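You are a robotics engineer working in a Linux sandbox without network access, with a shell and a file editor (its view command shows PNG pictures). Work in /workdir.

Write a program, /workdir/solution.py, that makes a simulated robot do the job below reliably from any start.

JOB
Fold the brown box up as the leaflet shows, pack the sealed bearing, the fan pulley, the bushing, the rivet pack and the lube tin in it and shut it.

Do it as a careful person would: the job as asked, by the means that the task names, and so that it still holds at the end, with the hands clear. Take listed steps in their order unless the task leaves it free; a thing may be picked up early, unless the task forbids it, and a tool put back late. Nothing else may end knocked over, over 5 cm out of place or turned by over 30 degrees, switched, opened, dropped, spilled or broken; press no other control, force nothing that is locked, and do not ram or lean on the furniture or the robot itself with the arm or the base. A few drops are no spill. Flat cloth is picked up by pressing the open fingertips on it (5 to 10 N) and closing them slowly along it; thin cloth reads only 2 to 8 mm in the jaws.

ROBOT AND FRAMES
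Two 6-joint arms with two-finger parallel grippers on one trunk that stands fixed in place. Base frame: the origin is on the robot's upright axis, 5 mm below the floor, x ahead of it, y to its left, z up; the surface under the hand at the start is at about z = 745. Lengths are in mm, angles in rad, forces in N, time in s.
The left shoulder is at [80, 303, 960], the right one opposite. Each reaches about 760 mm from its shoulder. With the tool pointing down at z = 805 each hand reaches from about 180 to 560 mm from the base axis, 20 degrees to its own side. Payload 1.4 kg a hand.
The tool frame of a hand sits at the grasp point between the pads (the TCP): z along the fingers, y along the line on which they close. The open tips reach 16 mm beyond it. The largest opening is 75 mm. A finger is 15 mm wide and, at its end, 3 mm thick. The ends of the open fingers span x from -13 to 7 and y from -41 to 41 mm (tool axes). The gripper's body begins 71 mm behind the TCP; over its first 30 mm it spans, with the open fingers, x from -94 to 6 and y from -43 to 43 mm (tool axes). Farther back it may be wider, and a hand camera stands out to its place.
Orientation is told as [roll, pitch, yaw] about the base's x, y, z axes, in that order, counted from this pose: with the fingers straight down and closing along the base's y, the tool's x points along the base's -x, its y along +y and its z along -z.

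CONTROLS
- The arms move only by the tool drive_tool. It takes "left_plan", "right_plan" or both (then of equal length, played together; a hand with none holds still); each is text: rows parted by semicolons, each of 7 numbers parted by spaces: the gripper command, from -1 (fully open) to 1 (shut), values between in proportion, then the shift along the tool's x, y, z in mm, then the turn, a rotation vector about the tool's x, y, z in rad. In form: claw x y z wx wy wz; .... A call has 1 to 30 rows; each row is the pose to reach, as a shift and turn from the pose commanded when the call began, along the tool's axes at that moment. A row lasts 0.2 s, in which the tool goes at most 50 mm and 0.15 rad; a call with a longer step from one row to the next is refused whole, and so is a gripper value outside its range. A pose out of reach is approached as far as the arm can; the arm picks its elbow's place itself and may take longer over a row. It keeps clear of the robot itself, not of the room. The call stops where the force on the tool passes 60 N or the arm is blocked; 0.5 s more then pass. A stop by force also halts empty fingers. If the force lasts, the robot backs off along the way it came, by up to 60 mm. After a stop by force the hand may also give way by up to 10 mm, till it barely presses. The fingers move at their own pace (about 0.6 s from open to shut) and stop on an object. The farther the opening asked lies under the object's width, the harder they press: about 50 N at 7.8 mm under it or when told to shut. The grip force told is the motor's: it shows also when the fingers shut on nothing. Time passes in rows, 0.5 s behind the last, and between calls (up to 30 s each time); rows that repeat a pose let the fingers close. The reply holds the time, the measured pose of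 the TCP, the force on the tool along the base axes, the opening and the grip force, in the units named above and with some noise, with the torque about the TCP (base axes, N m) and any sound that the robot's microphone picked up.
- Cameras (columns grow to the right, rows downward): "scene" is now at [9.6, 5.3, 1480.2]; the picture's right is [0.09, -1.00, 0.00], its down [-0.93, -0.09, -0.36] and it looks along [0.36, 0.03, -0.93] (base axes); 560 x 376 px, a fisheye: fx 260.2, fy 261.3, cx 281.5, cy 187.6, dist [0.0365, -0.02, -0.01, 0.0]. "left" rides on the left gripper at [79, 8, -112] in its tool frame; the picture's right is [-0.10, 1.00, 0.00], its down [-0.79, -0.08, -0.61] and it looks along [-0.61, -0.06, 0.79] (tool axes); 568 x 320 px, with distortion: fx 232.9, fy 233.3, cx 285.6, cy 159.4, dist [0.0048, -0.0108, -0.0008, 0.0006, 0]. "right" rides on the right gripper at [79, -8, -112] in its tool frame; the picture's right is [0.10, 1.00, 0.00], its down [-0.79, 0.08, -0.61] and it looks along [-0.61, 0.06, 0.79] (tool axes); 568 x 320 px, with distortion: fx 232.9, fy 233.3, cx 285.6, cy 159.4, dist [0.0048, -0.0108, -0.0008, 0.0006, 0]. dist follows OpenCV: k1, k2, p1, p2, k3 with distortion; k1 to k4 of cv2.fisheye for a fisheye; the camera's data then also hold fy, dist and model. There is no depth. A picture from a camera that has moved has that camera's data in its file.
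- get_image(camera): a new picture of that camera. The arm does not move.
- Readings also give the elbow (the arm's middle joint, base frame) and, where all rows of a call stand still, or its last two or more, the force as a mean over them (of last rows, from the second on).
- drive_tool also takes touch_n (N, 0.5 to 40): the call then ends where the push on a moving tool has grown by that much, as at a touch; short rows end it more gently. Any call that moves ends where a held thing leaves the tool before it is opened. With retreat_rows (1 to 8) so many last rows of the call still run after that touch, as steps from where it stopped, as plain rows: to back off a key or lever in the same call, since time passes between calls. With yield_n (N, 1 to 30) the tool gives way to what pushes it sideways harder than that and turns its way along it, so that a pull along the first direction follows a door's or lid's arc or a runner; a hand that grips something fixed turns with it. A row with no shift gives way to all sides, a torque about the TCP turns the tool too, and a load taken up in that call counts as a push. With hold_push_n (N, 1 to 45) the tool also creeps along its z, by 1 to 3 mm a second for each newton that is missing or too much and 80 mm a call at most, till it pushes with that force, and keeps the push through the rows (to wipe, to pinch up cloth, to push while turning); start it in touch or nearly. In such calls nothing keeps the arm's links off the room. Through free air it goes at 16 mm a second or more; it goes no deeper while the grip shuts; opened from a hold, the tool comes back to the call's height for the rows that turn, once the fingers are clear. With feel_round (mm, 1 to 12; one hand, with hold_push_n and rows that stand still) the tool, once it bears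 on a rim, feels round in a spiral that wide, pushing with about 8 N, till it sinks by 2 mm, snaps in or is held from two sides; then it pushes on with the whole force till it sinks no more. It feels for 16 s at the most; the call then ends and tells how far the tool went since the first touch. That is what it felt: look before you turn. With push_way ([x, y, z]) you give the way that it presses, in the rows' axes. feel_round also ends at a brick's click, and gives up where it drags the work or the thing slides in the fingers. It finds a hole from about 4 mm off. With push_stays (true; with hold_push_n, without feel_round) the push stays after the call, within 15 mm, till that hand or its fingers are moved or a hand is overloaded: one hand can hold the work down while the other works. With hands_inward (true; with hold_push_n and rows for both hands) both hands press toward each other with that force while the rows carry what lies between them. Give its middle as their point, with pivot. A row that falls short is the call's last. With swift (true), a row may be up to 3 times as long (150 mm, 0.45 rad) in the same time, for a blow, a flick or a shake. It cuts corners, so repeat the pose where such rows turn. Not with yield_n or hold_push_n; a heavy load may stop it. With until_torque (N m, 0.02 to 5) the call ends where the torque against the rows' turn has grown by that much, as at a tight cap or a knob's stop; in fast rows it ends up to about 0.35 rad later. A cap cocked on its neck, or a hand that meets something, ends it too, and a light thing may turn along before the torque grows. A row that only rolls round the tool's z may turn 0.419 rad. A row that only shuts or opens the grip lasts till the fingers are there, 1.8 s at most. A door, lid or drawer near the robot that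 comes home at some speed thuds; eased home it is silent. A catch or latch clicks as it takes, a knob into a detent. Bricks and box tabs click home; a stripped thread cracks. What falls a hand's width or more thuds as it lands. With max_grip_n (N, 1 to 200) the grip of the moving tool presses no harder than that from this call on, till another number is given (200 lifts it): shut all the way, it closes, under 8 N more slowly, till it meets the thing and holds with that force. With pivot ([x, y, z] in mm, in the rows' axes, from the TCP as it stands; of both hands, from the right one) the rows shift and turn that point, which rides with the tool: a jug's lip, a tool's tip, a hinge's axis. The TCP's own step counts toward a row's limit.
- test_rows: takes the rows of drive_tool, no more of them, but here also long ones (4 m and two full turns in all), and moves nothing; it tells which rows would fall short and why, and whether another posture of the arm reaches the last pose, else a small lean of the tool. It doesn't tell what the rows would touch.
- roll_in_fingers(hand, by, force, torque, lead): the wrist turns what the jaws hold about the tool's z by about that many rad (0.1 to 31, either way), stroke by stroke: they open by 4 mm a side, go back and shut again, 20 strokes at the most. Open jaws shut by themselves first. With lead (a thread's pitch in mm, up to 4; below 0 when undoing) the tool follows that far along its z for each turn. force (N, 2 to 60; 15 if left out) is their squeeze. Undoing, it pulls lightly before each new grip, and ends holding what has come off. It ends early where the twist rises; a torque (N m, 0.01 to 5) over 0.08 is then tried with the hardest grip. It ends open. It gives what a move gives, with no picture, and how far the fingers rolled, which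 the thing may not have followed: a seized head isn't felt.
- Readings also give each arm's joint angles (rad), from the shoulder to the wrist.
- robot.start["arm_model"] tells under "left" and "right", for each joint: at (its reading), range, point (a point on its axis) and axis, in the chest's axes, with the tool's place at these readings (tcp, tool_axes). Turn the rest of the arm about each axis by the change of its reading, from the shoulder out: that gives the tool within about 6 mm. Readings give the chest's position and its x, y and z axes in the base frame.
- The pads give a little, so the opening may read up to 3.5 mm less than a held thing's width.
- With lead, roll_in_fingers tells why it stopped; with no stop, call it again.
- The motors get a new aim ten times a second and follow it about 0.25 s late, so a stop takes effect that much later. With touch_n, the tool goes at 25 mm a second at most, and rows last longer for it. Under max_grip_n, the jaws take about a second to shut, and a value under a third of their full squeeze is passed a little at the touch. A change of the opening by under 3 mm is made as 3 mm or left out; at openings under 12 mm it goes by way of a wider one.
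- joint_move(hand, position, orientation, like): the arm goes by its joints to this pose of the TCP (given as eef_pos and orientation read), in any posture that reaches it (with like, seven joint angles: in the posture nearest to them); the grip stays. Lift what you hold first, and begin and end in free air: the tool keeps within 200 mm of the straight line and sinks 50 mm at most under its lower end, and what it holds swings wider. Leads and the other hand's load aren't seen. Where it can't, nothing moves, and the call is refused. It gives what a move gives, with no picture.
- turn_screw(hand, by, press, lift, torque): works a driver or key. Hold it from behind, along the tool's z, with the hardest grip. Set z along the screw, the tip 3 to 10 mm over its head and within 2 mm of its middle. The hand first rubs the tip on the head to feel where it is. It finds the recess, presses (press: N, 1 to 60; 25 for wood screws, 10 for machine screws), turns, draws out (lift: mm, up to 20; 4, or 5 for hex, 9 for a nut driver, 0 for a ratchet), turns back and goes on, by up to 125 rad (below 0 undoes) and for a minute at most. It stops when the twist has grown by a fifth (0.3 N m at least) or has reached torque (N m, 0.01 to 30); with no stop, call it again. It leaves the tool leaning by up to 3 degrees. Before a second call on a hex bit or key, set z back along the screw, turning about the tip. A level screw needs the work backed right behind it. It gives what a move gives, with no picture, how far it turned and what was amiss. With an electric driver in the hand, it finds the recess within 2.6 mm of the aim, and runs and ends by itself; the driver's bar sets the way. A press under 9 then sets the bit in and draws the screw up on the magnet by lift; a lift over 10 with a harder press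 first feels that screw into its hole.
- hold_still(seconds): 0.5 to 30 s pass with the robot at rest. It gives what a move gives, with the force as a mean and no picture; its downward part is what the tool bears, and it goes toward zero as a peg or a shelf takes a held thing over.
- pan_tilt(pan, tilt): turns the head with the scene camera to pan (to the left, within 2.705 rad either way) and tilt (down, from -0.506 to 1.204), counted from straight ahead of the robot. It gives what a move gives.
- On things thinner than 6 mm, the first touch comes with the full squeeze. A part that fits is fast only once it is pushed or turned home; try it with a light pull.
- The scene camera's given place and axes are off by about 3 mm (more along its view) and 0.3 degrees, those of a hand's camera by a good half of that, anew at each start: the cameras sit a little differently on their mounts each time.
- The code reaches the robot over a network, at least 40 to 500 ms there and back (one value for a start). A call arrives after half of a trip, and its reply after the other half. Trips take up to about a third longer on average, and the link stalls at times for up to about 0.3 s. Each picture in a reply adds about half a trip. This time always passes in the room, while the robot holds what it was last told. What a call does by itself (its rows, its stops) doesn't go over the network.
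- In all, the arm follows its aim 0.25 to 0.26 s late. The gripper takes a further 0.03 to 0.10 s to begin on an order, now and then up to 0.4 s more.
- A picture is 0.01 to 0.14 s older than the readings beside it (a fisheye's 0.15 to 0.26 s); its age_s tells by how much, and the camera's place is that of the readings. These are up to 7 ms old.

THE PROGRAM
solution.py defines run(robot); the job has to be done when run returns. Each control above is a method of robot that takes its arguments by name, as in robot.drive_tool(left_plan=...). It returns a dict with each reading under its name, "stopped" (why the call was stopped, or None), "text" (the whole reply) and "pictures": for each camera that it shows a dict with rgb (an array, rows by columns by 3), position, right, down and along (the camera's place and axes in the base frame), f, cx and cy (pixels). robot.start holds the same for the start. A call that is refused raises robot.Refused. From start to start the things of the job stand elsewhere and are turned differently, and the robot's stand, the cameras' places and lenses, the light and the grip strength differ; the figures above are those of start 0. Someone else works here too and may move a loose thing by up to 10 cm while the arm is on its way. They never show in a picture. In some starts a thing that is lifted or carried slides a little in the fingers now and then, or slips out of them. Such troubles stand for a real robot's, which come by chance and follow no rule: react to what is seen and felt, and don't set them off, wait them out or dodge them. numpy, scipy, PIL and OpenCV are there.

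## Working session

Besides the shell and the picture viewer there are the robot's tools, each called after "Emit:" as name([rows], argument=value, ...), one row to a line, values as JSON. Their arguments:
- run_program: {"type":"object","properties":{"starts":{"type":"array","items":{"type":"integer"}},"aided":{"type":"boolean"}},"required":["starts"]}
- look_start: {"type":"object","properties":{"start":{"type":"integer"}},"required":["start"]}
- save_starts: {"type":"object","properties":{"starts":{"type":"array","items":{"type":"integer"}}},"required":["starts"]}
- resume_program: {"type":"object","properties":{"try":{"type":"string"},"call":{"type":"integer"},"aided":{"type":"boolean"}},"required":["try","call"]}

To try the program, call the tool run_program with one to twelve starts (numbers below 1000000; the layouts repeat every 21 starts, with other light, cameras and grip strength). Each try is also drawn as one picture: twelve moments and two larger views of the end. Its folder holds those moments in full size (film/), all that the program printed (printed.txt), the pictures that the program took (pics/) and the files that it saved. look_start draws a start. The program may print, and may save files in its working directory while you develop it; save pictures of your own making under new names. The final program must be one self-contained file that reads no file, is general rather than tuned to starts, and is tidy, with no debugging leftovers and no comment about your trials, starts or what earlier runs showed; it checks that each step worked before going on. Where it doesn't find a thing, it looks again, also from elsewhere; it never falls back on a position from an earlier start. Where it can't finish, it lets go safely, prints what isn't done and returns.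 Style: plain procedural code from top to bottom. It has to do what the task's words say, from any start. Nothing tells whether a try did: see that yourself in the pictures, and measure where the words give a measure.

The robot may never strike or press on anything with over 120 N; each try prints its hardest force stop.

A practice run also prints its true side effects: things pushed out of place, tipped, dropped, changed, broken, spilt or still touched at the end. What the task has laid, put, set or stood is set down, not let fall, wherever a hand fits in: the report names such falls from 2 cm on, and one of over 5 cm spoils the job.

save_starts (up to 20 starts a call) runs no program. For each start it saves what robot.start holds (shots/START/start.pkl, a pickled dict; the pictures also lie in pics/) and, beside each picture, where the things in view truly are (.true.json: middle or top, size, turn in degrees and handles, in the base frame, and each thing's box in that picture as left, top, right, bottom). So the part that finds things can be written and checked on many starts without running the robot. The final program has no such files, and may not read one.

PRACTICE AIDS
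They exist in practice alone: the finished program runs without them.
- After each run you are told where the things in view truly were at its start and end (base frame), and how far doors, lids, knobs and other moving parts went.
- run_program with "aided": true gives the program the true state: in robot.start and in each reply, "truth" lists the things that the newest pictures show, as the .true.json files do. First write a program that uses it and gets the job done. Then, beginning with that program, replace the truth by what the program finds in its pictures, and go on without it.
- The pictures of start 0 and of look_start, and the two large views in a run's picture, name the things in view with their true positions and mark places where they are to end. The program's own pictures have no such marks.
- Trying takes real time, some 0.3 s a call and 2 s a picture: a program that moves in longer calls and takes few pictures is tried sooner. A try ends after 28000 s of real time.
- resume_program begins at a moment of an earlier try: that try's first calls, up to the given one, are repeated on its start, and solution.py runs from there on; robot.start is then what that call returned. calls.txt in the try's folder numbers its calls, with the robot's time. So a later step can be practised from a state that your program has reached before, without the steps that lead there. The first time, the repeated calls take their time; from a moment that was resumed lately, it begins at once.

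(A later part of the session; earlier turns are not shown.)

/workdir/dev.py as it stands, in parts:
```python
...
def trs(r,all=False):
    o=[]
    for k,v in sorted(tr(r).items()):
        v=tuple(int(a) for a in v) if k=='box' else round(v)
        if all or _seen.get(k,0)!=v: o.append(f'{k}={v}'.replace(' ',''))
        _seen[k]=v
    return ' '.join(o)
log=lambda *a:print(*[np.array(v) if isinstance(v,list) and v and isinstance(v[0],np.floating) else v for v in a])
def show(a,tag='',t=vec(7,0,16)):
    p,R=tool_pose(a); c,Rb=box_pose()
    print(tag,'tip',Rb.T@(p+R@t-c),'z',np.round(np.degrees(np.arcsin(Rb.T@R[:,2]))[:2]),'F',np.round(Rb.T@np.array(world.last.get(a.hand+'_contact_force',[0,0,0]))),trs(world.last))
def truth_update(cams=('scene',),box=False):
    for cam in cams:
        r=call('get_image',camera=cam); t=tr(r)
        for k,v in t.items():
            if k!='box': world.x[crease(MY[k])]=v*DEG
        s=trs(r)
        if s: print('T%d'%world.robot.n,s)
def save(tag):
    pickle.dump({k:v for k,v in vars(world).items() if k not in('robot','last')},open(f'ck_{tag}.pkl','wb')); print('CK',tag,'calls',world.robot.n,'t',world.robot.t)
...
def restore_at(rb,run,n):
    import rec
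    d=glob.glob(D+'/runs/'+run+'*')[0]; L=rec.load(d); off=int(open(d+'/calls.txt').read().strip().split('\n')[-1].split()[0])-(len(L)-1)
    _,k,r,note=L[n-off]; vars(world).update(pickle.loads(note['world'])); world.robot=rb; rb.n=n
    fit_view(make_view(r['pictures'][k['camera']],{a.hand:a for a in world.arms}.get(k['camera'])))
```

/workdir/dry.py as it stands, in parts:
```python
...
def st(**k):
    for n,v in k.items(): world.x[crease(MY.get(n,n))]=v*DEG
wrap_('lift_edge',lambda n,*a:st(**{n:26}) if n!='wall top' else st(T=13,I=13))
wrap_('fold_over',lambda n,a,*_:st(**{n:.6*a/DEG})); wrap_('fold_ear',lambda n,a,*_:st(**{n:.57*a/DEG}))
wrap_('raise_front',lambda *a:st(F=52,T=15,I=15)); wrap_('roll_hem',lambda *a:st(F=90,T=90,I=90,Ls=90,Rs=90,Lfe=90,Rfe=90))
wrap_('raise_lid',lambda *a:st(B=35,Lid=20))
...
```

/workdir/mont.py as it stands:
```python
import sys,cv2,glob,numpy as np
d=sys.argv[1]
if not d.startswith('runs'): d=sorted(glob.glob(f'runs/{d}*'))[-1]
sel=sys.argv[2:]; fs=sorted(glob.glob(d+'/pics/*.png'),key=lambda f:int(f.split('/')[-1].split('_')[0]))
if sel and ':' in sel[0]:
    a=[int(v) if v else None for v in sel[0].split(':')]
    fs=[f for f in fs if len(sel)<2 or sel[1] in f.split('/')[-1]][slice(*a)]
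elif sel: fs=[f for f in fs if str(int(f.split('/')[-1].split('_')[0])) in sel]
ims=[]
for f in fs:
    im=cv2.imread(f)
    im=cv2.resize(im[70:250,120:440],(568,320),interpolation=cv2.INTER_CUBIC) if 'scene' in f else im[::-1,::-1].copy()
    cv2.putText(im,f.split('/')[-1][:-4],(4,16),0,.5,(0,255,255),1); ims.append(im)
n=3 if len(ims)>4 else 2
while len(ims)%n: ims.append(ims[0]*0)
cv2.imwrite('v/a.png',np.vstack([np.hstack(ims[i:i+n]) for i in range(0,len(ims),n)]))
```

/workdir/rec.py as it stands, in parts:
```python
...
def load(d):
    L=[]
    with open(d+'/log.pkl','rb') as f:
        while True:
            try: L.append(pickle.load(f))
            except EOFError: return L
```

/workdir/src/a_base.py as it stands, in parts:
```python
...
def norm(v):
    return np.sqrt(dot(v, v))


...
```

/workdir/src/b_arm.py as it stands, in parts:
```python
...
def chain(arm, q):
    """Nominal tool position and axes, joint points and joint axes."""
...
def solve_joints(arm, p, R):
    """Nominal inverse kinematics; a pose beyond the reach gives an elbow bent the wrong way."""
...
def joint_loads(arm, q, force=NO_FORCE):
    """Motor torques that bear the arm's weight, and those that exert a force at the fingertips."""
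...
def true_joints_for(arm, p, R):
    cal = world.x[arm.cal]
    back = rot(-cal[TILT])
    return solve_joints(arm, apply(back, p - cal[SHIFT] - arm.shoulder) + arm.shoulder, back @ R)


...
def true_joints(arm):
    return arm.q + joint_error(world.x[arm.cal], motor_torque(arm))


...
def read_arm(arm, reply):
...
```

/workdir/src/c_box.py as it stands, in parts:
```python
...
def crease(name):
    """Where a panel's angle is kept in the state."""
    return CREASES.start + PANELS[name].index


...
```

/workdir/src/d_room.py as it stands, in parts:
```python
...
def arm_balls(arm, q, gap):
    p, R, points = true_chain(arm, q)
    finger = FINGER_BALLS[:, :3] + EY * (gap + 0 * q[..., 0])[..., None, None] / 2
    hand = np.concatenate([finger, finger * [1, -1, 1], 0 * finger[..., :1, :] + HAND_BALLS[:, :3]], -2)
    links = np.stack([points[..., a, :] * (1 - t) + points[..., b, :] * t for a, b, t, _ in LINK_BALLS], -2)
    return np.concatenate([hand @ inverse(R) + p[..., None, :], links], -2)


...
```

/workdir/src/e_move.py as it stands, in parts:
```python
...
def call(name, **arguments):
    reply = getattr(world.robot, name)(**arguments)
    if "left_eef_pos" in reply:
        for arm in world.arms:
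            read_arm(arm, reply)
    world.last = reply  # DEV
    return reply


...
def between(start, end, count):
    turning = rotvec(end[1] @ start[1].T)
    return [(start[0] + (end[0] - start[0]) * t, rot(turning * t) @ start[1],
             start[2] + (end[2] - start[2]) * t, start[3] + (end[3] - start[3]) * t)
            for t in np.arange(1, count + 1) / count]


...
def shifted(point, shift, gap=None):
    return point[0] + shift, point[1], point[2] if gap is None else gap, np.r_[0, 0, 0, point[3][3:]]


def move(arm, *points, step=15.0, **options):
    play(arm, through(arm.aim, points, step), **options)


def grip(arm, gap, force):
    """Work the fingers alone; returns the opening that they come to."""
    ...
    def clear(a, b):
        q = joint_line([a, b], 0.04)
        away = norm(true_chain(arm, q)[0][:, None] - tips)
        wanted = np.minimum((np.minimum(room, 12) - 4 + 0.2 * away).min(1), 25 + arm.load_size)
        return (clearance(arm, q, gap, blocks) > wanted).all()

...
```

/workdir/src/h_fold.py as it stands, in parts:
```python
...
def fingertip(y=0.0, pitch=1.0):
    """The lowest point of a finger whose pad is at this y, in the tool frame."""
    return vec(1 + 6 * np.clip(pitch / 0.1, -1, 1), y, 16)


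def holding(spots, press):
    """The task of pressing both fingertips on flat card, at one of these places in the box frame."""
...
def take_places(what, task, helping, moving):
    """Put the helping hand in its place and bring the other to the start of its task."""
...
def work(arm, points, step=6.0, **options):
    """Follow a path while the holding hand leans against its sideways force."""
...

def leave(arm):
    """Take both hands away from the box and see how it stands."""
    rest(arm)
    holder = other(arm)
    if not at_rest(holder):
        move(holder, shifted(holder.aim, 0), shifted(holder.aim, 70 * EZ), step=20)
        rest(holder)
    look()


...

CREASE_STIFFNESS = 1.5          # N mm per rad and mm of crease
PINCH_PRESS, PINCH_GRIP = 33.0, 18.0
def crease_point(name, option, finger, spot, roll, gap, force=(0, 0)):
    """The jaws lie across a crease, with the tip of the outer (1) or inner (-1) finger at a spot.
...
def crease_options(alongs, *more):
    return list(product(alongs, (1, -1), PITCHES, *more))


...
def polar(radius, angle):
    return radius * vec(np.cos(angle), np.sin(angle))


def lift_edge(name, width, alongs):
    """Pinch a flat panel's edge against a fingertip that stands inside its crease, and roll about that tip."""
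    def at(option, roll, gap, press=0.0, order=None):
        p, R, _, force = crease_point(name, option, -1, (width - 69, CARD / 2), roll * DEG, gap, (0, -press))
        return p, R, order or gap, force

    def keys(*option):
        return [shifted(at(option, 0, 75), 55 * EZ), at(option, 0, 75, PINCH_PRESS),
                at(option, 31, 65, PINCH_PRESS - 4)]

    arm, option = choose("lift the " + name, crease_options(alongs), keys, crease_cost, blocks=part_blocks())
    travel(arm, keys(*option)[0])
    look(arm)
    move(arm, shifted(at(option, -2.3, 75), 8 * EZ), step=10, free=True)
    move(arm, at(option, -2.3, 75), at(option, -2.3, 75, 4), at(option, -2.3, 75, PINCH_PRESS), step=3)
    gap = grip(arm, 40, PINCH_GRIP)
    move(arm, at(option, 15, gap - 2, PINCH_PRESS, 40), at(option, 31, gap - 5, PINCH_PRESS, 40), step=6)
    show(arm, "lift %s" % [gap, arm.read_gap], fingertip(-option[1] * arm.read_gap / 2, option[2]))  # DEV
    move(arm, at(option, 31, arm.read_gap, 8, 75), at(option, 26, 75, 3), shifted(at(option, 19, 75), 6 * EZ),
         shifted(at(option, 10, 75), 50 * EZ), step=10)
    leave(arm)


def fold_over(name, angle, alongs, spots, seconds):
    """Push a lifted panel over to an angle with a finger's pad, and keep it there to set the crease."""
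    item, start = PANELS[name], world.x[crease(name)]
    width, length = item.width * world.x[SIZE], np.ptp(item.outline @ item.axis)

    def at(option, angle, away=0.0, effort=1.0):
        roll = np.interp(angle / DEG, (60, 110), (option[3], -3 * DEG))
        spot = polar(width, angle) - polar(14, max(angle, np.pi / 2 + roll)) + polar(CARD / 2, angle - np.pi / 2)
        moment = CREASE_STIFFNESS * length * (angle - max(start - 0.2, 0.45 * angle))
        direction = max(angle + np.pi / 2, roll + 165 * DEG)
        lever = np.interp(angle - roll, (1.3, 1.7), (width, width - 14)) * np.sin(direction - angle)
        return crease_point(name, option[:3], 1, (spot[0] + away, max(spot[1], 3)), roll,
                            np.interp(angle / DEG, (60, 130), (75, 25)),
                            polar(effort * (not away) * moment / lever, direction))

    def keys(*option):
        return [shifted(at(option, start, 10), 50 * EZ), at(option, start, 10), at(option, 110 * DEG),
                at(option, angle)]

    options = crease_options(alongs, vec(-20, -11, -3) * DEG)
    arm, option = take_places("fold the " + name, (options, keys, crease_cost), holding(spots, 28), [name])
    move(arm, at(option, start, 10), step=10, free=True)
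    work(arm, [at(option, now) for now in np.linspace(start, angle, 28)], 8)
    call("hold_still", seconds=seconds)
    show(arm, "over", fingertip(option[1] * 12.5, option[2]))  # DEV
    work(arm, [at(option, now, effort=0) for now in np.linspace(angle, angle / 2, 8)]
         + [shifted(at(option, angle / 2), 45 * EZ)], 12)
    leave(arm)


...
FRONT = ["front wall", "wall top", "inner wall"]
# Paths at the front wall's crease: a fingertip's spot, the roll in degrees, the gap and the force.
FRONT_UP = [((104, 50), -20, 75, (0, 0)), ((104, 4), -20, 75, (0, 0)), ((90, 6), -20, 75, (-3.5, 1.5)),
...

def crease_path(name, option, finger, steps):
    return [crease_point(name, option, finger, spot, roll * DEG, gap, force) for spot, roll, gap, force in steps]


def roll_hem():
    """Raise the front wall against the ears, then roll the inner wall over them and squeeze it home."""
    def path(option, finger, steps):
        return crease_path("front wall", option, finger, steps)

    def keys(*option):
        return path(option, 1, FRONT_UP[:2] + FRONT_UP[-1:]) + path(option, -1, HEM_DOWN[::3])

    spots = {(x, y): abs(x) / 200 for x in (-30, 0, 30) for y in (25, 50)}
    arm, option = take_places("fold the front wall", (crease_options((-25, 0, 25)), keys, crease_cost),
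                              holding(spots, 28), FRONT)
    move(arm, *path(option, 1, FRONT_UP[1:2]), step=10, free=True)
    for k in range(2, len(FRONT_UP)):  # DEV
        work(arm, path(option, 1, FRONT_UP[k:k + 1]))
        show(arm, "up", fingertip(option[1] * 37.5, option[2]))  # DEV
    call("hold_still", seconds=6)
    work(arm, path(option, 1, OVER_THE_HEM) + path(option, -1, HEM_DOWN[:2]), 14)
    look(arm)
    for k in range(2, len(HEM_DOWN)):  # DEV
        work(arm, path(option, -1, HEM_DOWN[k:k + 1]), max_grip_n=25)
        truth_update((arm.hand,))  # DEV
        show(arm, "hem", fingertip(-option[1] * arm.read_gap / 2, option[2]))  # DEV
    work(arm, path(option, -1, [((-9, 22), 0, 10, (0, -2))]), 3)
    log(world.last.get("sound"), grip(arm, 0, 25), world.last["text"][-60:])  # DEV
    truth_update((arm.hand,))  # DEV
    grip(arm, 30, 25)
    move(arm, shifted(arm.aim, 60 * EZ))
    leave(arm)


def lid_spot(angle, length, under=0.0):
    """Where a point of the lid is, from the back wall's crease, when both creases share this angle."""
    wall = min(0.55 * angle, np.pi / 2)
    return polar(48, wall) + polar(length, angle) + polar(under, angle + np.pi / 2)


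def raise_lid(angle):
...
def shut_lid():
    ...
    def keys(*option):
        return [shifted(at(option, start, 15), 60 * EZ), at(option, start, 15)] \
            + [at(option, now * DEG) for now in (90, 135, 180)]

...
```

```bash
cd /workdir && head -22 runs/021_start18/printed.txt | cut -c1-150; python mont.py 021 0:8 right
```

```text
pair fold the right back ear left [1.0, 0.35, -2.09] [-50.0, -155.0, 1.05, 0.26] 0.16
T152 Lfe=76 Rbe=-1 Rfe=75 Rs=79 box=(435,-109,742,0,0)
glance left 0.55 [ 0.6  1.1  0.  -0.1]
ear tip [86.2 68.4 32.7] z [18. -9.] F [-1.  3.  1.] Lbe=75 Rbe=127 Rs=78 box=(434,-108,742,1,0)
T161 Ls=81 box=(437,-108,742,1,0)
glance None 0.77 [ 1.3 -0.1 -0.1  0.7]
CK ears calls 162 t 399.8
choose lift the wall top right [0.0, -1.0, 0.17] 0.96
T164 Rbe=75 Rs=77
glance right 0.66 [-1.8  1.6  0.  -0.2]
lift [71.4, 64.4] tip [  -0.  -122.5    1.1] z [ 10. -30.] F [ 0.  1. 30.] I=36 T=14 box=(436,-110,742,1,0)
T172 I=14 T=1
glance None 0.77 [ 0.4 -3.4 -0.1 -0.2]
CK lifted calls 173 t 418.3
pair fold the front wall right [-25.0, -1.0, 0.17] [-30.0, 50.0, 1.05, 0.61] 0.25
glance right 0.49 [-0.8  1.5  0.  -0. ]
up tip [  24.2 -187.1    7.3] z [10. 19.] F [ 3. -5. -0.] I=16 T=3
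up tip [  24.4 -178.1   28.5] z [10. 18.] F [-1. -5. -2.] F=6 I=26 T=9 box=(437,-110,742,1,0)
up tip [  28.7 -164.1   37.5] z [11. 16.] F [ 3. -7.  3.] F=4 I=42 T=15 box=(438,-108,742,2,0)
up tip [  29.  -114.2   36.7] z [11. 12.] F [-3. -5.  0.] F=12 I=114 T=16
up tip [ 31.4 -52.3  37.3] z [12.  7.] F [-3. -1.  1.] F=0 T=2 box=(437,-116,742,2,0)
T187 I=59
```

View /workdir/v/a.png

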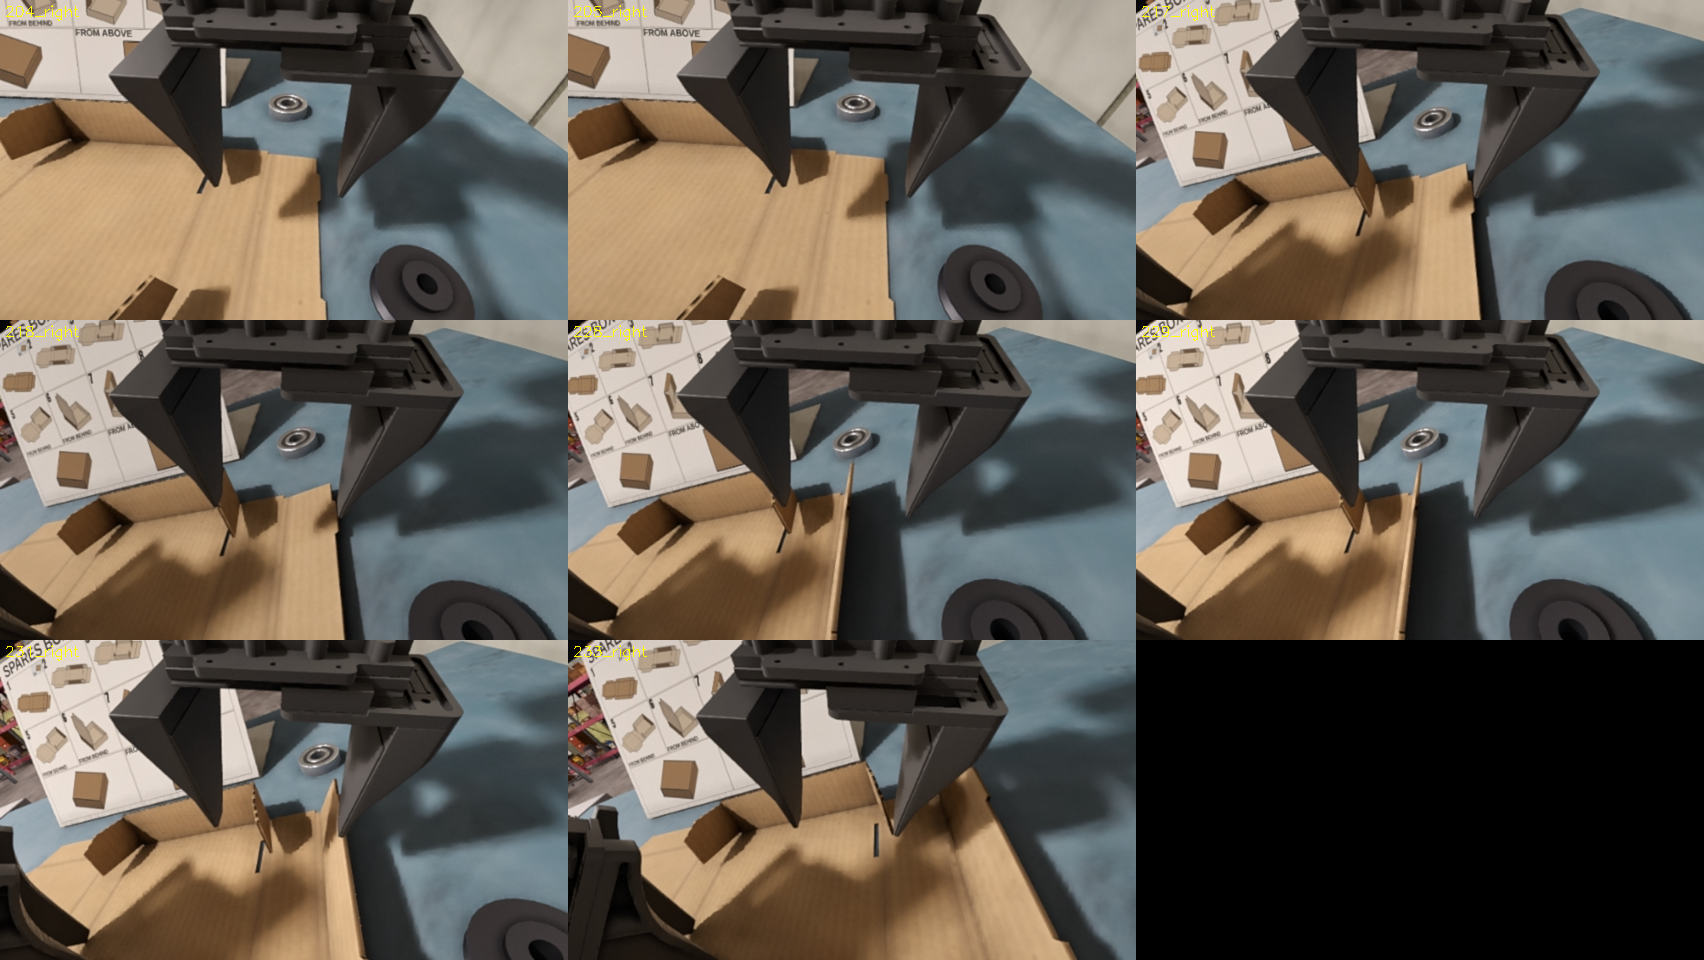

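```bash
cd /workdir && python - <<'EOF'
s=open('src/h_fold.py').read()
s=s.replace('''def leave(arm):''','''def bend(arm, points, stride=5):
    """Work along points a few at a time, and adjust their forces by how far the hand lags or leads."""
    effort, efforts = 1.0, []
    for first in range(0, len(points), stride):
        work(arm, [(p, R, gap, force * np.repeat((effort, 1), 3))
                   for p, R, gap, force in points[first:first + stride]], 9)
        q = true_joints(arm)
        push = joint_loads(arm, q, arm.aim[3])[1]
        lag = push @ (true_joints_for(arm, *arm.aim[:2]) - q) / (push @ (push / STIFFNESS) + 0.02)
        efforts.append("%.1f %s" % (effort * (1 + lag), trs(world.last)))  # DEV
        effort = np.clip(effort * (1 + 0.7 * lag), 0.4, 1.8)
    log(" | ".join(efforts))  # DEV


def leave(arm):''')
s=s.replace('''CREASE_STIFFNESS = 1.5          # N mm per rad and mm of crease''','''CREASE_MOMENT = 1.05            # N mm for each mm of a crease that is being folded''')
s=s.replace('''moment = CREASE_STIFFNESS * length * (angle - max(start - 0.2, 0.45 * angle))''','''moment = CREASE_MOMENT * length * min(0.4 + 1.2 * (angle - start), 1)''')
s=s.replace('''work(arm, [at(option, now) for now in np.linspace(start, angle, 28)], 8)''','''bend(arm, [at(option, now) for now in np.linspace(start, angle, 30)])''')
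s=s.replace('def lift_edge(name, width, alongs):','def lift_edge(name, width, alongs, roll=31):')
s=s.replace('at(option, 31, 65,','at(option, roll, 65,').replace('at(option, 15, gap - 2, PINCH_PRESS, 40), at(option, 31, gap - 5,','at(option, roll / 2, gap - 2, PINCH_PRESS, 40), at(option, roll, gap - roll ** 2 / 170,')
s=s.replace('at(option, 31, arm.read_gap, 8, 75), at(option, 26, 75, 3), shifted(at(option, 19, 75), 6 * EZ)','at(option, roll, arm.read_gap, 8, 75), at(option, roll - 5, 75, 3), shifted(at(option, roll - 12, 75), 6 * EZ)')
a=s.index('# Paths at the front wall'); b=s.index('def lid_spot')
s=s[:a]+'''

def crease_path(name, option, finger, steps):
    return [crease_point(name, option, finger, spot, roll * DEG, gap, force) for spot, roll, gap, force in steps]


def front_angles():
    wall, top, inner = (world.x[crease(name)] for name in FRONT)
    return wall, top + inner


FLOOR_SPOTS = {(x, y): abs(x) / 200 for x in (-30, 0, 30) for y in (25, 50)}


def raise_front():
    """Take the lifted inner wall between the pads and carry it up till the front wall stands."""
    wall, hem = front_angles()

    def at(option, wall, hem, gap=0.0, pull=0.0):
        return crease_point("front wall", option, 1, polar(55, wall) + polar(27, wall + hem),
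                            wall + hem - np.pi / 2, gap, polar(pull, wall + np.pi / 2))

    def under(option, away):
        slope = max(wall + hem, 50 * DEG)
        edge = polar(55, wall) + polar(46, wall + hem) - (0, CARD / 2)
        spot = edge - polar(min((edge[1] - 1) / np.sin(slope), 22), slope) + away
        return crease_point("front wall", option, 1, spot, slope - np.pi / 2, 36)

    def keys(*option):
        return [under(option, (35, 45)), under(option, (2, 0)), at(option, 45 * DEG, 35 * DEG),
                at(option, 90 * DEG, 35 * DEG, 40)]

    arm, option = take_places("raise the front wall", (crease_options((-25, 0, 25)), keys, crease_cost),
                              holding(FLOOR_SPOTS, 25), FRONT)
    move(arm, under(option, (24, 1)), step=10, free=True)
    move(arm, under(option, (1, 0)), step=5)
    show(arm, "under", fingertip(option[1] * 18, option[2]))  # DEV
    work(arm, between(arm.aim, at(option, wall, max(hem, 45 * DEG - wall)), 8), max_grip_n=30, hold=2)
    show(arm, "clamp %s" % arm.read_gap, fingertip(0, option[2]))  # DEV
    bend(arm, [at(option, now, 35 * DEG, pull=4.5) for now in np.linspace(wall + 0.1, 90 * DEG, 15)])
    call("hold_still", seconds=7)
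    work(arm, [at(option, now * DEG, 30 * DEG) for now in (80, 70, 60)], 12)
    grip(arm, 40, 30)
    move(arm, shifted(arm.aim, 45 * EZ))
    leave(arm)


def roll_hem():
    """Push the inner wall over the ears with one fingertip, the other finger outside, and squeeze it home."""
    first_wall, first_hem = front_angles()

    def at(option, wall, hem, effort=1.0, away=(0, 0)):
        spot = polar(55, wall) + polar(30, wall + hem) + polar(CARD / 2, wall + hem - np.pi / 2) + away
        roll = np.interp(hem / DEG, (80, 140), (-25, 0)) * DEG
        gap = max((3 - spot[0]) / np.cos(roll), 30 if hem < np.pi / 2 else 0)
        force = polar(6 * effort, min(wall + hem, 155 * DEG) + np.pi / 2)
        return crease_point("front wall", option, -1, spot, roll, gap, force)

    def keys(*option):
        return [at(option, first_wall, first_hem, 0, (15, 40)), at(option, first_wall, first_hem, 0, (15, 0)),
                at(option, np.pi / 2, np.pi / 2), at(option, np.pi / 2, 150 * DEG)]

    arm, option = take_places("roll the inner wall over", (crease_options((-15, 0, 15)), keys, crease_cost),
                              holding(FLOOR_SPOTS, 25), FRONT)
    move(arm, keys(*option)[1], step=10, free=True, max_grip_n=25)
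    states = [(wall, hem, effort) for wall, hem, effort
              in np.linspace((first_wall, first_hem, 0.1), (np.pi / 2, first_hem + 0.3, 0.7), 8)] \\
        + [(np.pi / 2, hem, 1) for hem in np.linspace(first_hem + 0.4, 145 * DEG, 20)]
    for k in range(0, len(states), 4):  # DEV
        work(arm, [at(option, *state) for state in states[k:k + 4]], 9)
        truth_update((arm.hand,))  # DEV
        show(arm, "hem %.0f %s" % (states[k + 3][1] / DEG, arm.read_gap), fingertip(-option[1] * arm.read_gap / 2, option[2]))  # DEV
    work(arm, crease_path("front wall", option, -1, [((-9, 20), 0, 10, (0, -4))]), 3)
    show(arm, "down %s" % arm.read_gap, fingertip(-option[1] * arm.read_gap / 2, option[2]))  # DEV
    log(grip(arm, 0, 25))  # DEV
    truth_update((arm.hand,))  # DEV
    move(arm, *crease_path("front wall", option, 1, [((1.5, 20), 0, 0, (0, -15))]), hold=10)
    truth_update((arm.hand,))  # DEV
    move(arm, shifted(arm.aim, 0))
    grip(arm, 30, 25)
    move(arm, shifted(arm.aim, 60 * EZ))
    leave(arm)


'''+s[b:]
open('src/h_fold.py','w').write(s)
s=open('src/e_move.py').read()
s=s.replace('''    world.last = reply  # DEV
''','''    world.last = reply  # DEV
    [log("HEARD", key, reply[key]) for key in reply if re.search("sound|hear|click", key)]  # DEV
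''')
open('src/e_move.py','w').write(s)
s=open('dry.py').read().replace("st(T=13,I=13)","st(T=1,I=24)").replace("st(F=52,T=15,I=15)","st(F=52,T=1,I=28)"); open('dry.py','w').write(s)
EOF
cat > exp.py <<'EOF'
from dev import *
def run(rb):
    restore_at(rb,'021',162); L,R=world.arms
    lift_edge('wall top',53,(-25,0,25),45); save('lifted')
    raise_front(); save('front')
    roll_hem(); save('hem')
    for n,s in(('right wing',1),('left wing',-1)):
        lift_edge(n,39,(-25,0,25))
        fold_over(n,160*DEG,(-25,0,25),{(-s*x,240+y):abs(y)/300 for x in(0,55) for y in(-165,-110,-55,0,50)},8)
    lift_edge('flap',40,(-40,0,40))
    fold_over('flap',172*DEG,(-40,0,40),{(x,y):abs(x)/300 for x in(-30,0,30) for y in(165,190)},8)
    save('flap')
EOF
timeout 100 python dry.py 2>&1| grep -v cpu | tail -16 | cut -c1-200
```

```text
  File "/workdir/exp.py", line 5, in run
    raise_front(); save('front')
    ~~~~~~~~~~~^^
  File "/workdir/dry.py", line 24, in h
                     ~^^^^^^^^
  File "/workdir/src/h_fold.py", line 233, in raise_front
    arm, option = take_places("raise the front wall", (crease_options((-25, 0, 25)), keys, crease_cost),
                  ~~~~~~~~~~~^^^^^^^^^^^^^^^^^^^^^^^^^^^^^^^^^^^^^^^^^^^^^^^^^^^^^^^^^^^^^^^^^^^^^^^^^^^
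                              holding(FLOOR_SPOTS, 25), FRONT)
                              ^^^^^^^^^^^^^^^^^^^^^^^^^^^^^^^^
  File "/workdir/src/h_fold.py", line 43, in take_places
    arm, option, help_option = choose_pair(what, task, helping, moving)
                               ~~~~~~~~~~~^^^^^^^^^^^^^^^^^^^^^^^^^^^^^
  File "/workdir/src/h_fold.py", line 35, in choose_pair
    raise Failed("the arms have no room to " + what)
dev.Failed: the arms have no room to raise the front wall
```

```bash
cd /workdir && python - <<'EOF'
s=open('src/h_fold.py').read()
s=s.replace('''    def at(option, wall, hem, gap=0.0, pull=0.0):
        return crease_point("front wall", option, 1, polar(55, wall) + polar(27, wall + hem),
                            wall + hem - np.pi / 2, gap, polar(pull, wall + np.pi / 2))
''','''    def at(option, wall, gap=0.0, pull=0.0):
        slope = 48 * DEG + wall / 2
        return crease_point("front wall", option, 1, polar(55, wall) + polar(27, slope), slope - np.pi / 2, gap,
                            polar(pull, wall + np.pi / 2))
''')
s=s.replace('at(option, 45 * DEG, 35 * DEG),\n                at(option, 90 * DEG, 35 * DEG, 40)]','at(option, 60 * DEG, 40),\n                at(option, 90 * DEG)]')
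s=s.replace('at(option, wall, max(hem, 45 * DEG - wall)), 8)','at(option, wall), 8)').replace('at(option, now, 35 * DEG, pull=4.5)','at(option, now, pull=3.5)').replace('at(option, now * DEG, 30 * DEG)','at(option, now * DEG)')
open('src/h_fold.py','w').write(s)
EOF
timeout 100 python dry.py 2>&1| grep -v cpu | tail -16 | cut -c1-200
```

```text
pair raise the front wall right [-25.0, -1.0, 0.17] [0.0, 50.0, 0.0, 0.61] 0.83
1.0  | 1.0  | 1.0 
CK front 22 56
pair roll the inner wall over right [0.0, -1.0, 0.17] [0.0, 50.0, 0.0, 0.61] 0.98
0.0
CK hem 42 104
choose lift the right wing left [0.0, 1.0, 0.17] 0.66
pair fold the right wing left [0.0, 1.0, 0.52, -0.05] [-55.0, 130.0, 0.52, -0.35] 0.5
1.0  | 1.0  | 1.0  | 1.0  | 1.0  | 1.0 
choose lift the left wing left [0.0, -1.0, 0.17] 0.96
pair fold the left wing right [0.0, 1.0, 0.35, -0.35] [55.0, 290.0, 2.62, -0.35] 0.61
1.0  | 1.0  | 1.0  | 1.0  | 1.0  | 1.0 
choose lift the flap left [0.0, 1.0, 0.17] 0.99
pair fold the flap left [0.0, 1.0, 0.17, -0.05] [0.0, 165.0, 0.52, -0.35] 0.33
1.0  | 1.0  | 1.0  | 1.0  | 1.0  | 1.0 
CK flap 105 274
```

Emit:
resume_program(try="021_start18", call=162, aided=true)

```text
start 18: the program ran to its end; ended at 647 s after 120 calls; force stops 0; side effects: spares box lid is still touched; picture: runs/022_start18/film.png
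truly, at the start (base frame, mm): brown box middle [380.0, -100.0, 742.0], turned 5.0 degrees; sealed bearing middle [631.0, -260.0, 748.0], turned 115.0 degrees; brown box inside top [380.0, -98.0, 743.0], turned 5.0 degrees; fan pulley middle [410.0, -363.0, 751.0], turned 34.0 degrees; bushing middle [295.0, -346.0, 749.0], turned -121.0 degrees; rivet pack middle [462.0, 314.0, 750.0], turned -128.0 degrees; lube tin middle [443.0, 445.0, 750.0], turned -180.0 degrees; brown box wall top middle [393.0, -243.0, 742.0], turned to -0.0 degrees (shut 90.0, open 0.0); brown box inner wall middle [395.0, -270.0, 742.0], turned to 0.0 degrees (shut 90.0, open 0.0); brown box lid middle [361.0, 125.0, 742.0], turned to 0.0 degrees (shut 90.0, open 0.0); brown box front wall middle [390.0, -216.0, 742.0], turned to -0.0 degrees (shut 90.0, open 0.0); brown box back wall middle [371.0, 15.0, 742.0], turned to -0.0 degrees (shut 90.0, open 0.0); brown box left lid wing middle [246.0, 119.0, 742.0], turned to 0.0 degrees (shut 90.0, open 0.0); brown box left front ear middle [265.0, -228.0, 742.0], turned to -0.0 degrees (shut 90.0, open 0.0); brown box left back ear middle [246.0, 4.0, 742.0], turned to 0.0 degrees (shut 90.0, open 0.0); brown box lid flap middle [352.0, 231.0, 742.0], turned to 0.0 degrees (shut 90.0, open 0.0)
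truly, at the end (base frame, mm): brown box middle [442.0, -89.0, 742.0], turned 0.0 degrees; sealed bearing middle [631.0, -260.0, 748.0], turned 115.0 degrees; fan pulley middle [410.0, -363.0, 751.0], turned 34.0 degrees; bushing middle [295.0, -346.0, 749.0], turned -121.0 degrees; rivet pack middle [462.0, 314.0, 750.0], turned -128.0 degrees; lube tin middle [443.0, 445.0, 750.0], turned -180.0 degrees; brown box left lid wing middle [346.0, 141.0, 760.0], turned to 95.7 degrees (shut 90.0, open 0.0); brown box lid flap middle [441.0, 244.0, 742.0], turned to 0.1 degrees (shut 90.0, open 0.0); brown box lid middle [441.0, 138.0, 742.0], turned to -0.0 degrees (shut 90.0, open 0.0); brown box right lid wing middle [556.0, 141.0, 748.0], turned to 19.4 degrees (shut 90.0, open 0.0); brown box left back ear middle [362.0, 7.0, 769.0], turned to 73.9 degrees (shut 90.0, open 0.0); brown box back wall middle [441.0, 27.0, 742.0], turned to -0.0 degrees (shut 90.0, open 0.0); brown box right back ear middle [520.0, 7.0, 769.0], turned to 74.2 degrees (shut 90.0, open 0.0); brown box left side middle [337.0, -89.0, 766.0], turned to 82.1 degrees (shut 90.0, open 0.0); leaflet middle [719.0, 39.0, 873.0], turned -89.0 degrees; brown box right side middle [546.0, -88.0, 766.0], turned to 82.3 degrees (shut 90.0, open 0.0)
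truly, parts that move: brown box wall top turns from 90 (shut) to 0 (open) degrees: -0 at the start, -0.2 to 16.9 on the way, 5.1 at the end; brown box inner wall turns from 90 (shut) to 0 (open) degrees: 0 at the start, -0.1 to 95.4 on the way, 54.3 at the end; brown box lid turns from 90 (shut) to 0 (open) degrees: 0 at the start, -0.1 to 0 on the way, -0 at the end; brown box front wall turns from 90 (shut) to 0 (open) degrees: -0 at the start, -0.1 to 93.5 on the way, 52.1 at the end; brown box back wall turns from 90 (shut) to 0 (open) degrees: -0 at the start, -0.1 to 1.3 on the way, -0 at the end; brown box left lid wing turns from 90 (shut) to 0 (open) degrees: 0 at the start, 0 to 160.7 on the way, 95.7 at the end; brown box left front ear turns from 90 (shut) to 0 (open) degrees: -0 at the start, -0 to 107.1 on the way, 81.3 at the end; brown box left back ear turns from 90 (shut) to 0 (open) degrees: 0 at the start, 0 to 75.3 on the way, 73.9 at the end
53 Lfe=94 Rfe=94 T=12
hem 63 33.2 tip [ -0.5 -65.2  66.5] z [10. 24.] F [0. 0. 0.] 
T207 F=93 I=61 Lfe=106 Rfe=104 T=15
hem 83 36.2 tip [ -1.  -60.   60.1] z [10. 24.] F [0. 0. 0.] 
T209 F=94 I=69 Lfe=107 Rfe=107 T=17
hem 104 33.1 tip [ -0.7 -59.1  55.2] z [10. 16.] F [0. 0. 0.] 
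T211 F=93 I=77 Lfe=106 Ls=80 Rfe=106 T=14 box=(439,-91,742,1,0)
hem 124 30.5 tip [ -0.8 -59.5  52.5] z [9. 9.] F [0. 0. 0.] 
T213 I=84 T=10
hem 145 29.2 tip [  0.1 -60.6  51.3] z [10.  3.] F [0. 0. 0.] 
down 27.1 tip [  1.2 -64.6  50.8] z [10.  3.] F [-1.  0. 23.] F=92 I=87 Lfe=105 Ls=81 Rfe=105 T=9
24.8
T216 I=90 Lfe=104 Ls=82 Rfe=104 box=(439,-91,742,2,0)
T218 I=94 Lfe=103 Ls=83 Rfe=103 T=7
T225 F=53 I=54 Lfe=82 Ls=82 Rfe=82 T=5 box=(440,-91,742,1,0)
glance None 0.64 [ 3.  -3.  -0.  -0.1]
CK hem calls 226 t 515.4
choose lift the right wing left [0.0, 1.0, 0.17] 0.66
T228 Rs=82
glance left 0.9 [ 3.   2.2 -0.   0.2]
lift [70.9, 61.5] tip [ 61.4 240.8  -0.1] z [ 29. -11.] F [ 0. -1. 24.] Rw=58 box=(437,-90,742,1,0)
T236 box=(441,-91,742,0,0)
glance None 0.57 [-1.1 -2.3 -0.  -0.9]
pair fold the right wing left [0.0, 1.0, 0.52, -0.05] [-55.0, 130.0, 4.19, -0.35] 0.5
T241 B=1 Lbe=75 Ls=92 Rw=26 box=(455,-93,743,1,1)
glance left 0.0 [0. 0. 0. 0.]
0.4 Lfe=89 Rw=19 box=(459,-97,743,1,1) | 0.2 box=(460,-97,743,1,1) | 0.2 box=(460,-97,744,1,1) | 0.1  | 0.1  | 0.1 
over tip [ 58.2 246.7   0.8] z [ -5. -29.] F [ 4. -0. -0.] 
T255 F=52 Lfe=82 Ls=82 box=(442,-90,742,0,0)
glance None 0.64 [ 1.  -0.5  0.  -0.5]
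choose lift the left wing left [0.0, -1.0, 0.35] 0.93
T258 B=0 Lbe=74
glance left 0.68 [-0.4  2.6 -0.1 -0.3]
lift [66.8, 57.7] tip [-72.5 243.1   0.5] z [-29. -20.] F [-2. -1. 28.] Lfe=81 Lw=58 box=(439,-89,742,0,0)
T266 Lw=26 Rfe=81 box=(439,-88,742,0,0)
glance None 0.58 [-2.4  0.6 -0.   0.3]
pair fold the left wing right [0.0, 1.0, 0.35, -0.35] [55.0, 290.0, 2.62, -0.35] 0.53
T271 box=(439,-89,742,0,0)
glance right 0.7 [ 1.3 -0.8 -0.   0.2]
1.0 Lw=44 box=(438,-88,742,0,0) | 0.9 Lw=68 box=(440,-89,742,0,0) | 0.8 Lw=95 box=(441,-89,742,0,0) | 0.8 Lw=115 | 0.7 Lw=133 box=(442,-89,742,0,0) | 0.7 Lw=160
over tip [-66.5 240.4   8.9] z [ 4. 20.] F [-3. -3.  6.] Lw=161
CUT right hand out of reach, approached as far as the arm can ['row 12 (row 12: the arm would meet the other arm; short by 9.0 mm and 0.0 rad)']
EXC Failed('a move was cut short: right hand out of reach, approached as far as the arm can') ['run:9', 'fold_over:169', 'work:57', 'play_joints:90', 'send_commands:82', 'send_rows:59']
```

```bash
cd /workdir && head -c -1700 runs/022_start18/printed.txt | grep -v glance
```

```text
choose lift the wall top right [0.0, -1.0, 0.17] 0.96
T164 Lbe=75 Lfe=76 Ls=81 Rbe=75 Rfe=75 Rs=77 box=(437,-108,742,1,0)
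lift [71.5, 45.7] tip [   1.1 -132.6    2.6] z [ 11. -46.] F [ 1. -2. 26.] I=52 Lbe=74 Lfe=75 Rbe=74 T=2 box=(436,-98,742,1,0)
T172 I=29 box=(432,-89,742,1,0)
CK lifted calls 173 t 419.6
pair raise the front wall right [0.0, -1.0, 0.17] [0.0, 50.0, 0.0, 0.61] 0.96
T177 box=(433,-89,742,1,0)
under tip [  -3.1 -173.5    3.2] z [10. 39.] F [ 3. -2. -2.] 
clamp 2.3 tip [   1.8 -161.5   21.2] z [10. 42.] F [-1.  2.  1.] F=3 I=38 T=6 box=(433,-90,742,1,0)
1.0 F=29 I=27 T=5 | 1.1 F=56 I=20 Lfe=80 Ls=78 Rfe=79 T=3 | 1.1 F=84 I=10 Lfe=88 Rfe=88 T=0 box=(434,-90,742,1,0)
T192 F=47 I=23 Lfe=77 Rfe=76 T=2 box=(437,-91,742,1,0)
CK front calls 193 t 464.8
pair roll the inner wall over right [0.0, -1.0, 0.17] [0.0, 50.0, 0.0, 0.61] 0.98
T197 box=(438,-91,742,1,0)
T201 F=69 I=29 Lfe=84 Rfe=84 T=4
hem 32 30.2 tip [  -1.  -109.1   79.5] z [10. 25.] F [0. 0. 0.] 
T203 F=91 I=38 Lfe=91 Rfe=92 T=7
hem 41 30.2 tip [ -0.8 -72.6  75. ] z [10. 25.] F [0. 0. 0.] 
T205 I=53 Lfe=94 Rfe=94 T=12
hem 63 33.2 tip [ -0.5 -65.2  66.5] z [10. 24.] F [0. 0. 0.] 
T207 F=93 I=61 Lfe=106 Rfe=104 T=15
hem 83 36.2 tip [ -1.  -60.   60.1] z [10. 24.] F [0. 0. 0.] 
T209 F=94 I=69 Lfe=107 Rfe=107 T=17
hem 104 33.1 tip [ -0.7 -59.1  55.2] z [10. 16.] F [0. 0. 0.] 
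T211 F=93 I=77 Lfe=106 Ls=80 Rfe=106 T=14 box=(439,-91,742,1,0)
hem 124 30.5 tip [ -0.8 -59.5  52.5] z [9. 9.] F [0. 0. 0.] 
T213 I=84 T=10
hem 145 29.2 tip [  0.1 -60.6  51.3] z [10.  3.] F [0. 0. 0.] 
down 27.1 tip [  1.2 -64.6  50.8] z [10.  3.] F [-1.  0. 23.] F=92 I=87 Lfe=105 Ls=81 Rfe=105 T=9
24.8
T216 I=90 Lfe=104 Ls=82 Rfe=104 box=(439,-91,742,2,0)
T218 I=94 Lfe=103 Ls=83 Rfe=103 T=7
T225 F=53 I=54 Lfe=82 Ls=82 Rfe=82 T=5 box=(440,-91,742,1,0)
CK hem calls 226 t 515.
```

```bash
cd /workdir && cat > t8.py <<'EOF'
import sys,rec
from dev import *
L=rec.load(glob.glob('runs/'+sys.argv[1]+'*')[0])
for i,(n,k,r,note) in enumerate(L):
    if 'world' in note: vars(world).update(pickle.loads(note['world']))
    if n=='drive_tool' and hasattr(world,'arms'):
        Q=[]
        for a in world.arms:
            read_arm(a,r); p,R=chain(a,a.command)[:2]
            if a.hand+'_plan' in k:
                v=np.array([row.split() for row in k[a.hand+'_plan'].split(';')],float); q=solve_joints(a,p+v[:,1:4]@R.T,R@rot(v[:,4:])); a.command=q[-1]; a.gap=37.5*(1-v[-1,0])
        o=[]
        for f in(lambda a:true_joints(a),lambda a:a.command,lambda a:a.q):
            x=world.x.copy()
            if o: world.x[:60]=0
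            A,B=[arm_balls(a,f(a),np.array(a.gap)) for a in world.arms]; world.x=x
            d=norm(A[:,None]-B)-BALL_RADII-BALL_RADII[:,None]; o.append((round(d.min()),*map(int,np.unravel_index(d.argmin(),d.shape))))
        if o[1][0]<int(sys.argv[2]): print(note['n'],o,[r[q][20:] for q in r if 'reach' in q])
EOF
python t8.py 022 25; python t8.py 021 20; python t8.py 020 20;  python t8.py 018 15 | head
```

```text
275 [(49, 27, 16), (-10, 27, 9), (41, 27, 16)] []
276 [(41, 27, 16), (-10, 27, 11), (29, 27, 16)] []
277 [(39, 27, 20), (-11, 27, 11), (30, 27, 16)] []
278 [(36, 27, 20), (-15, 27, 13), (26, 27, 20)] []
279 [(34, 27, 20), (-5, 27, 16), (24, 27, 20)] []
251 [(2, 27, 22), (-16, 27, 17), (-11, 27, 22)] []
```

```bash
cd /workdir && cat > t8.py <<'EOF'
import sys,rec
from dev import *
import collections
best={}
for run in sys.argv[1:]:
  L=rec.load(glob.glob('runs/'+run+'*')[0]); vars(world).clear()
  for i,(n,k,r,note) in enumerate(L):
    if 'world' in note: vars(world).update(pickle.loads(note['world'])); world.x[:60]=0
    if n=='drive_tool' and hasattr(world,'arms'):
        Q=[]
        for a in world.arms:
            read_arm(a,r); p,R=chain(a,a.command)[:2]; q=a.command[None]
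            if a.hand+'_plan' in k:
                v=np.array([row.split() for row in k[a.hand+'_plan'].split(';')],float); q=solve_joints(a,p+v[:,1:4]@R.T,R@rot(v[:,4:])); a.command=q[-1]; a.gap=37.5*(1-v[-1,0])
            Q.append(arm_balls(a,q,np.array(a.gap)))
        d=norm(Q[0][:,:,None]-Q[1][:,None])-BALL_RADII-BALL_RADII[:,None]
        cut=[r[q] for q in r if 'reach' in q]
        if cut: print(run,note['n'],cut,[(round(e.min()),*map(int,np.unravel_index(e.argmin(),e.shape))) for e in d])
        else:
            e=d.min(0); key=tuple(map(int,np.unravel_index(e.argmin(),e.shape))); best[key]=min(best.get(key,99),round(e.min()))
print({k:v for k,v in best.items() if v<40})
EOF
python t8.py 018 020 021 022
```

```text
022 281 ['row 12 (row 12: the arm would meet the other arm; short by 9.0 mm and 0.0 rad)'] [(-4, 27, 13), (13, 27, 10), (20, 27, 11), (19, 27, 11), (22, 27, 11), (23, 27, 11), (17, 27, 9), (20, 27, 9), (23, 27, 9), (30, 27, 9), (33, 32, 17), (32, 32, 17), (30, 33, 17)]
{(27, 17): 23, (27, 9): -10, (27, 11): -15, (27, 5): -20, (8, 30): 36, (8, 29): 32, (9, 15): 31, (27, 14): -22, (9, 17): 28, (27, 13): -15}
```

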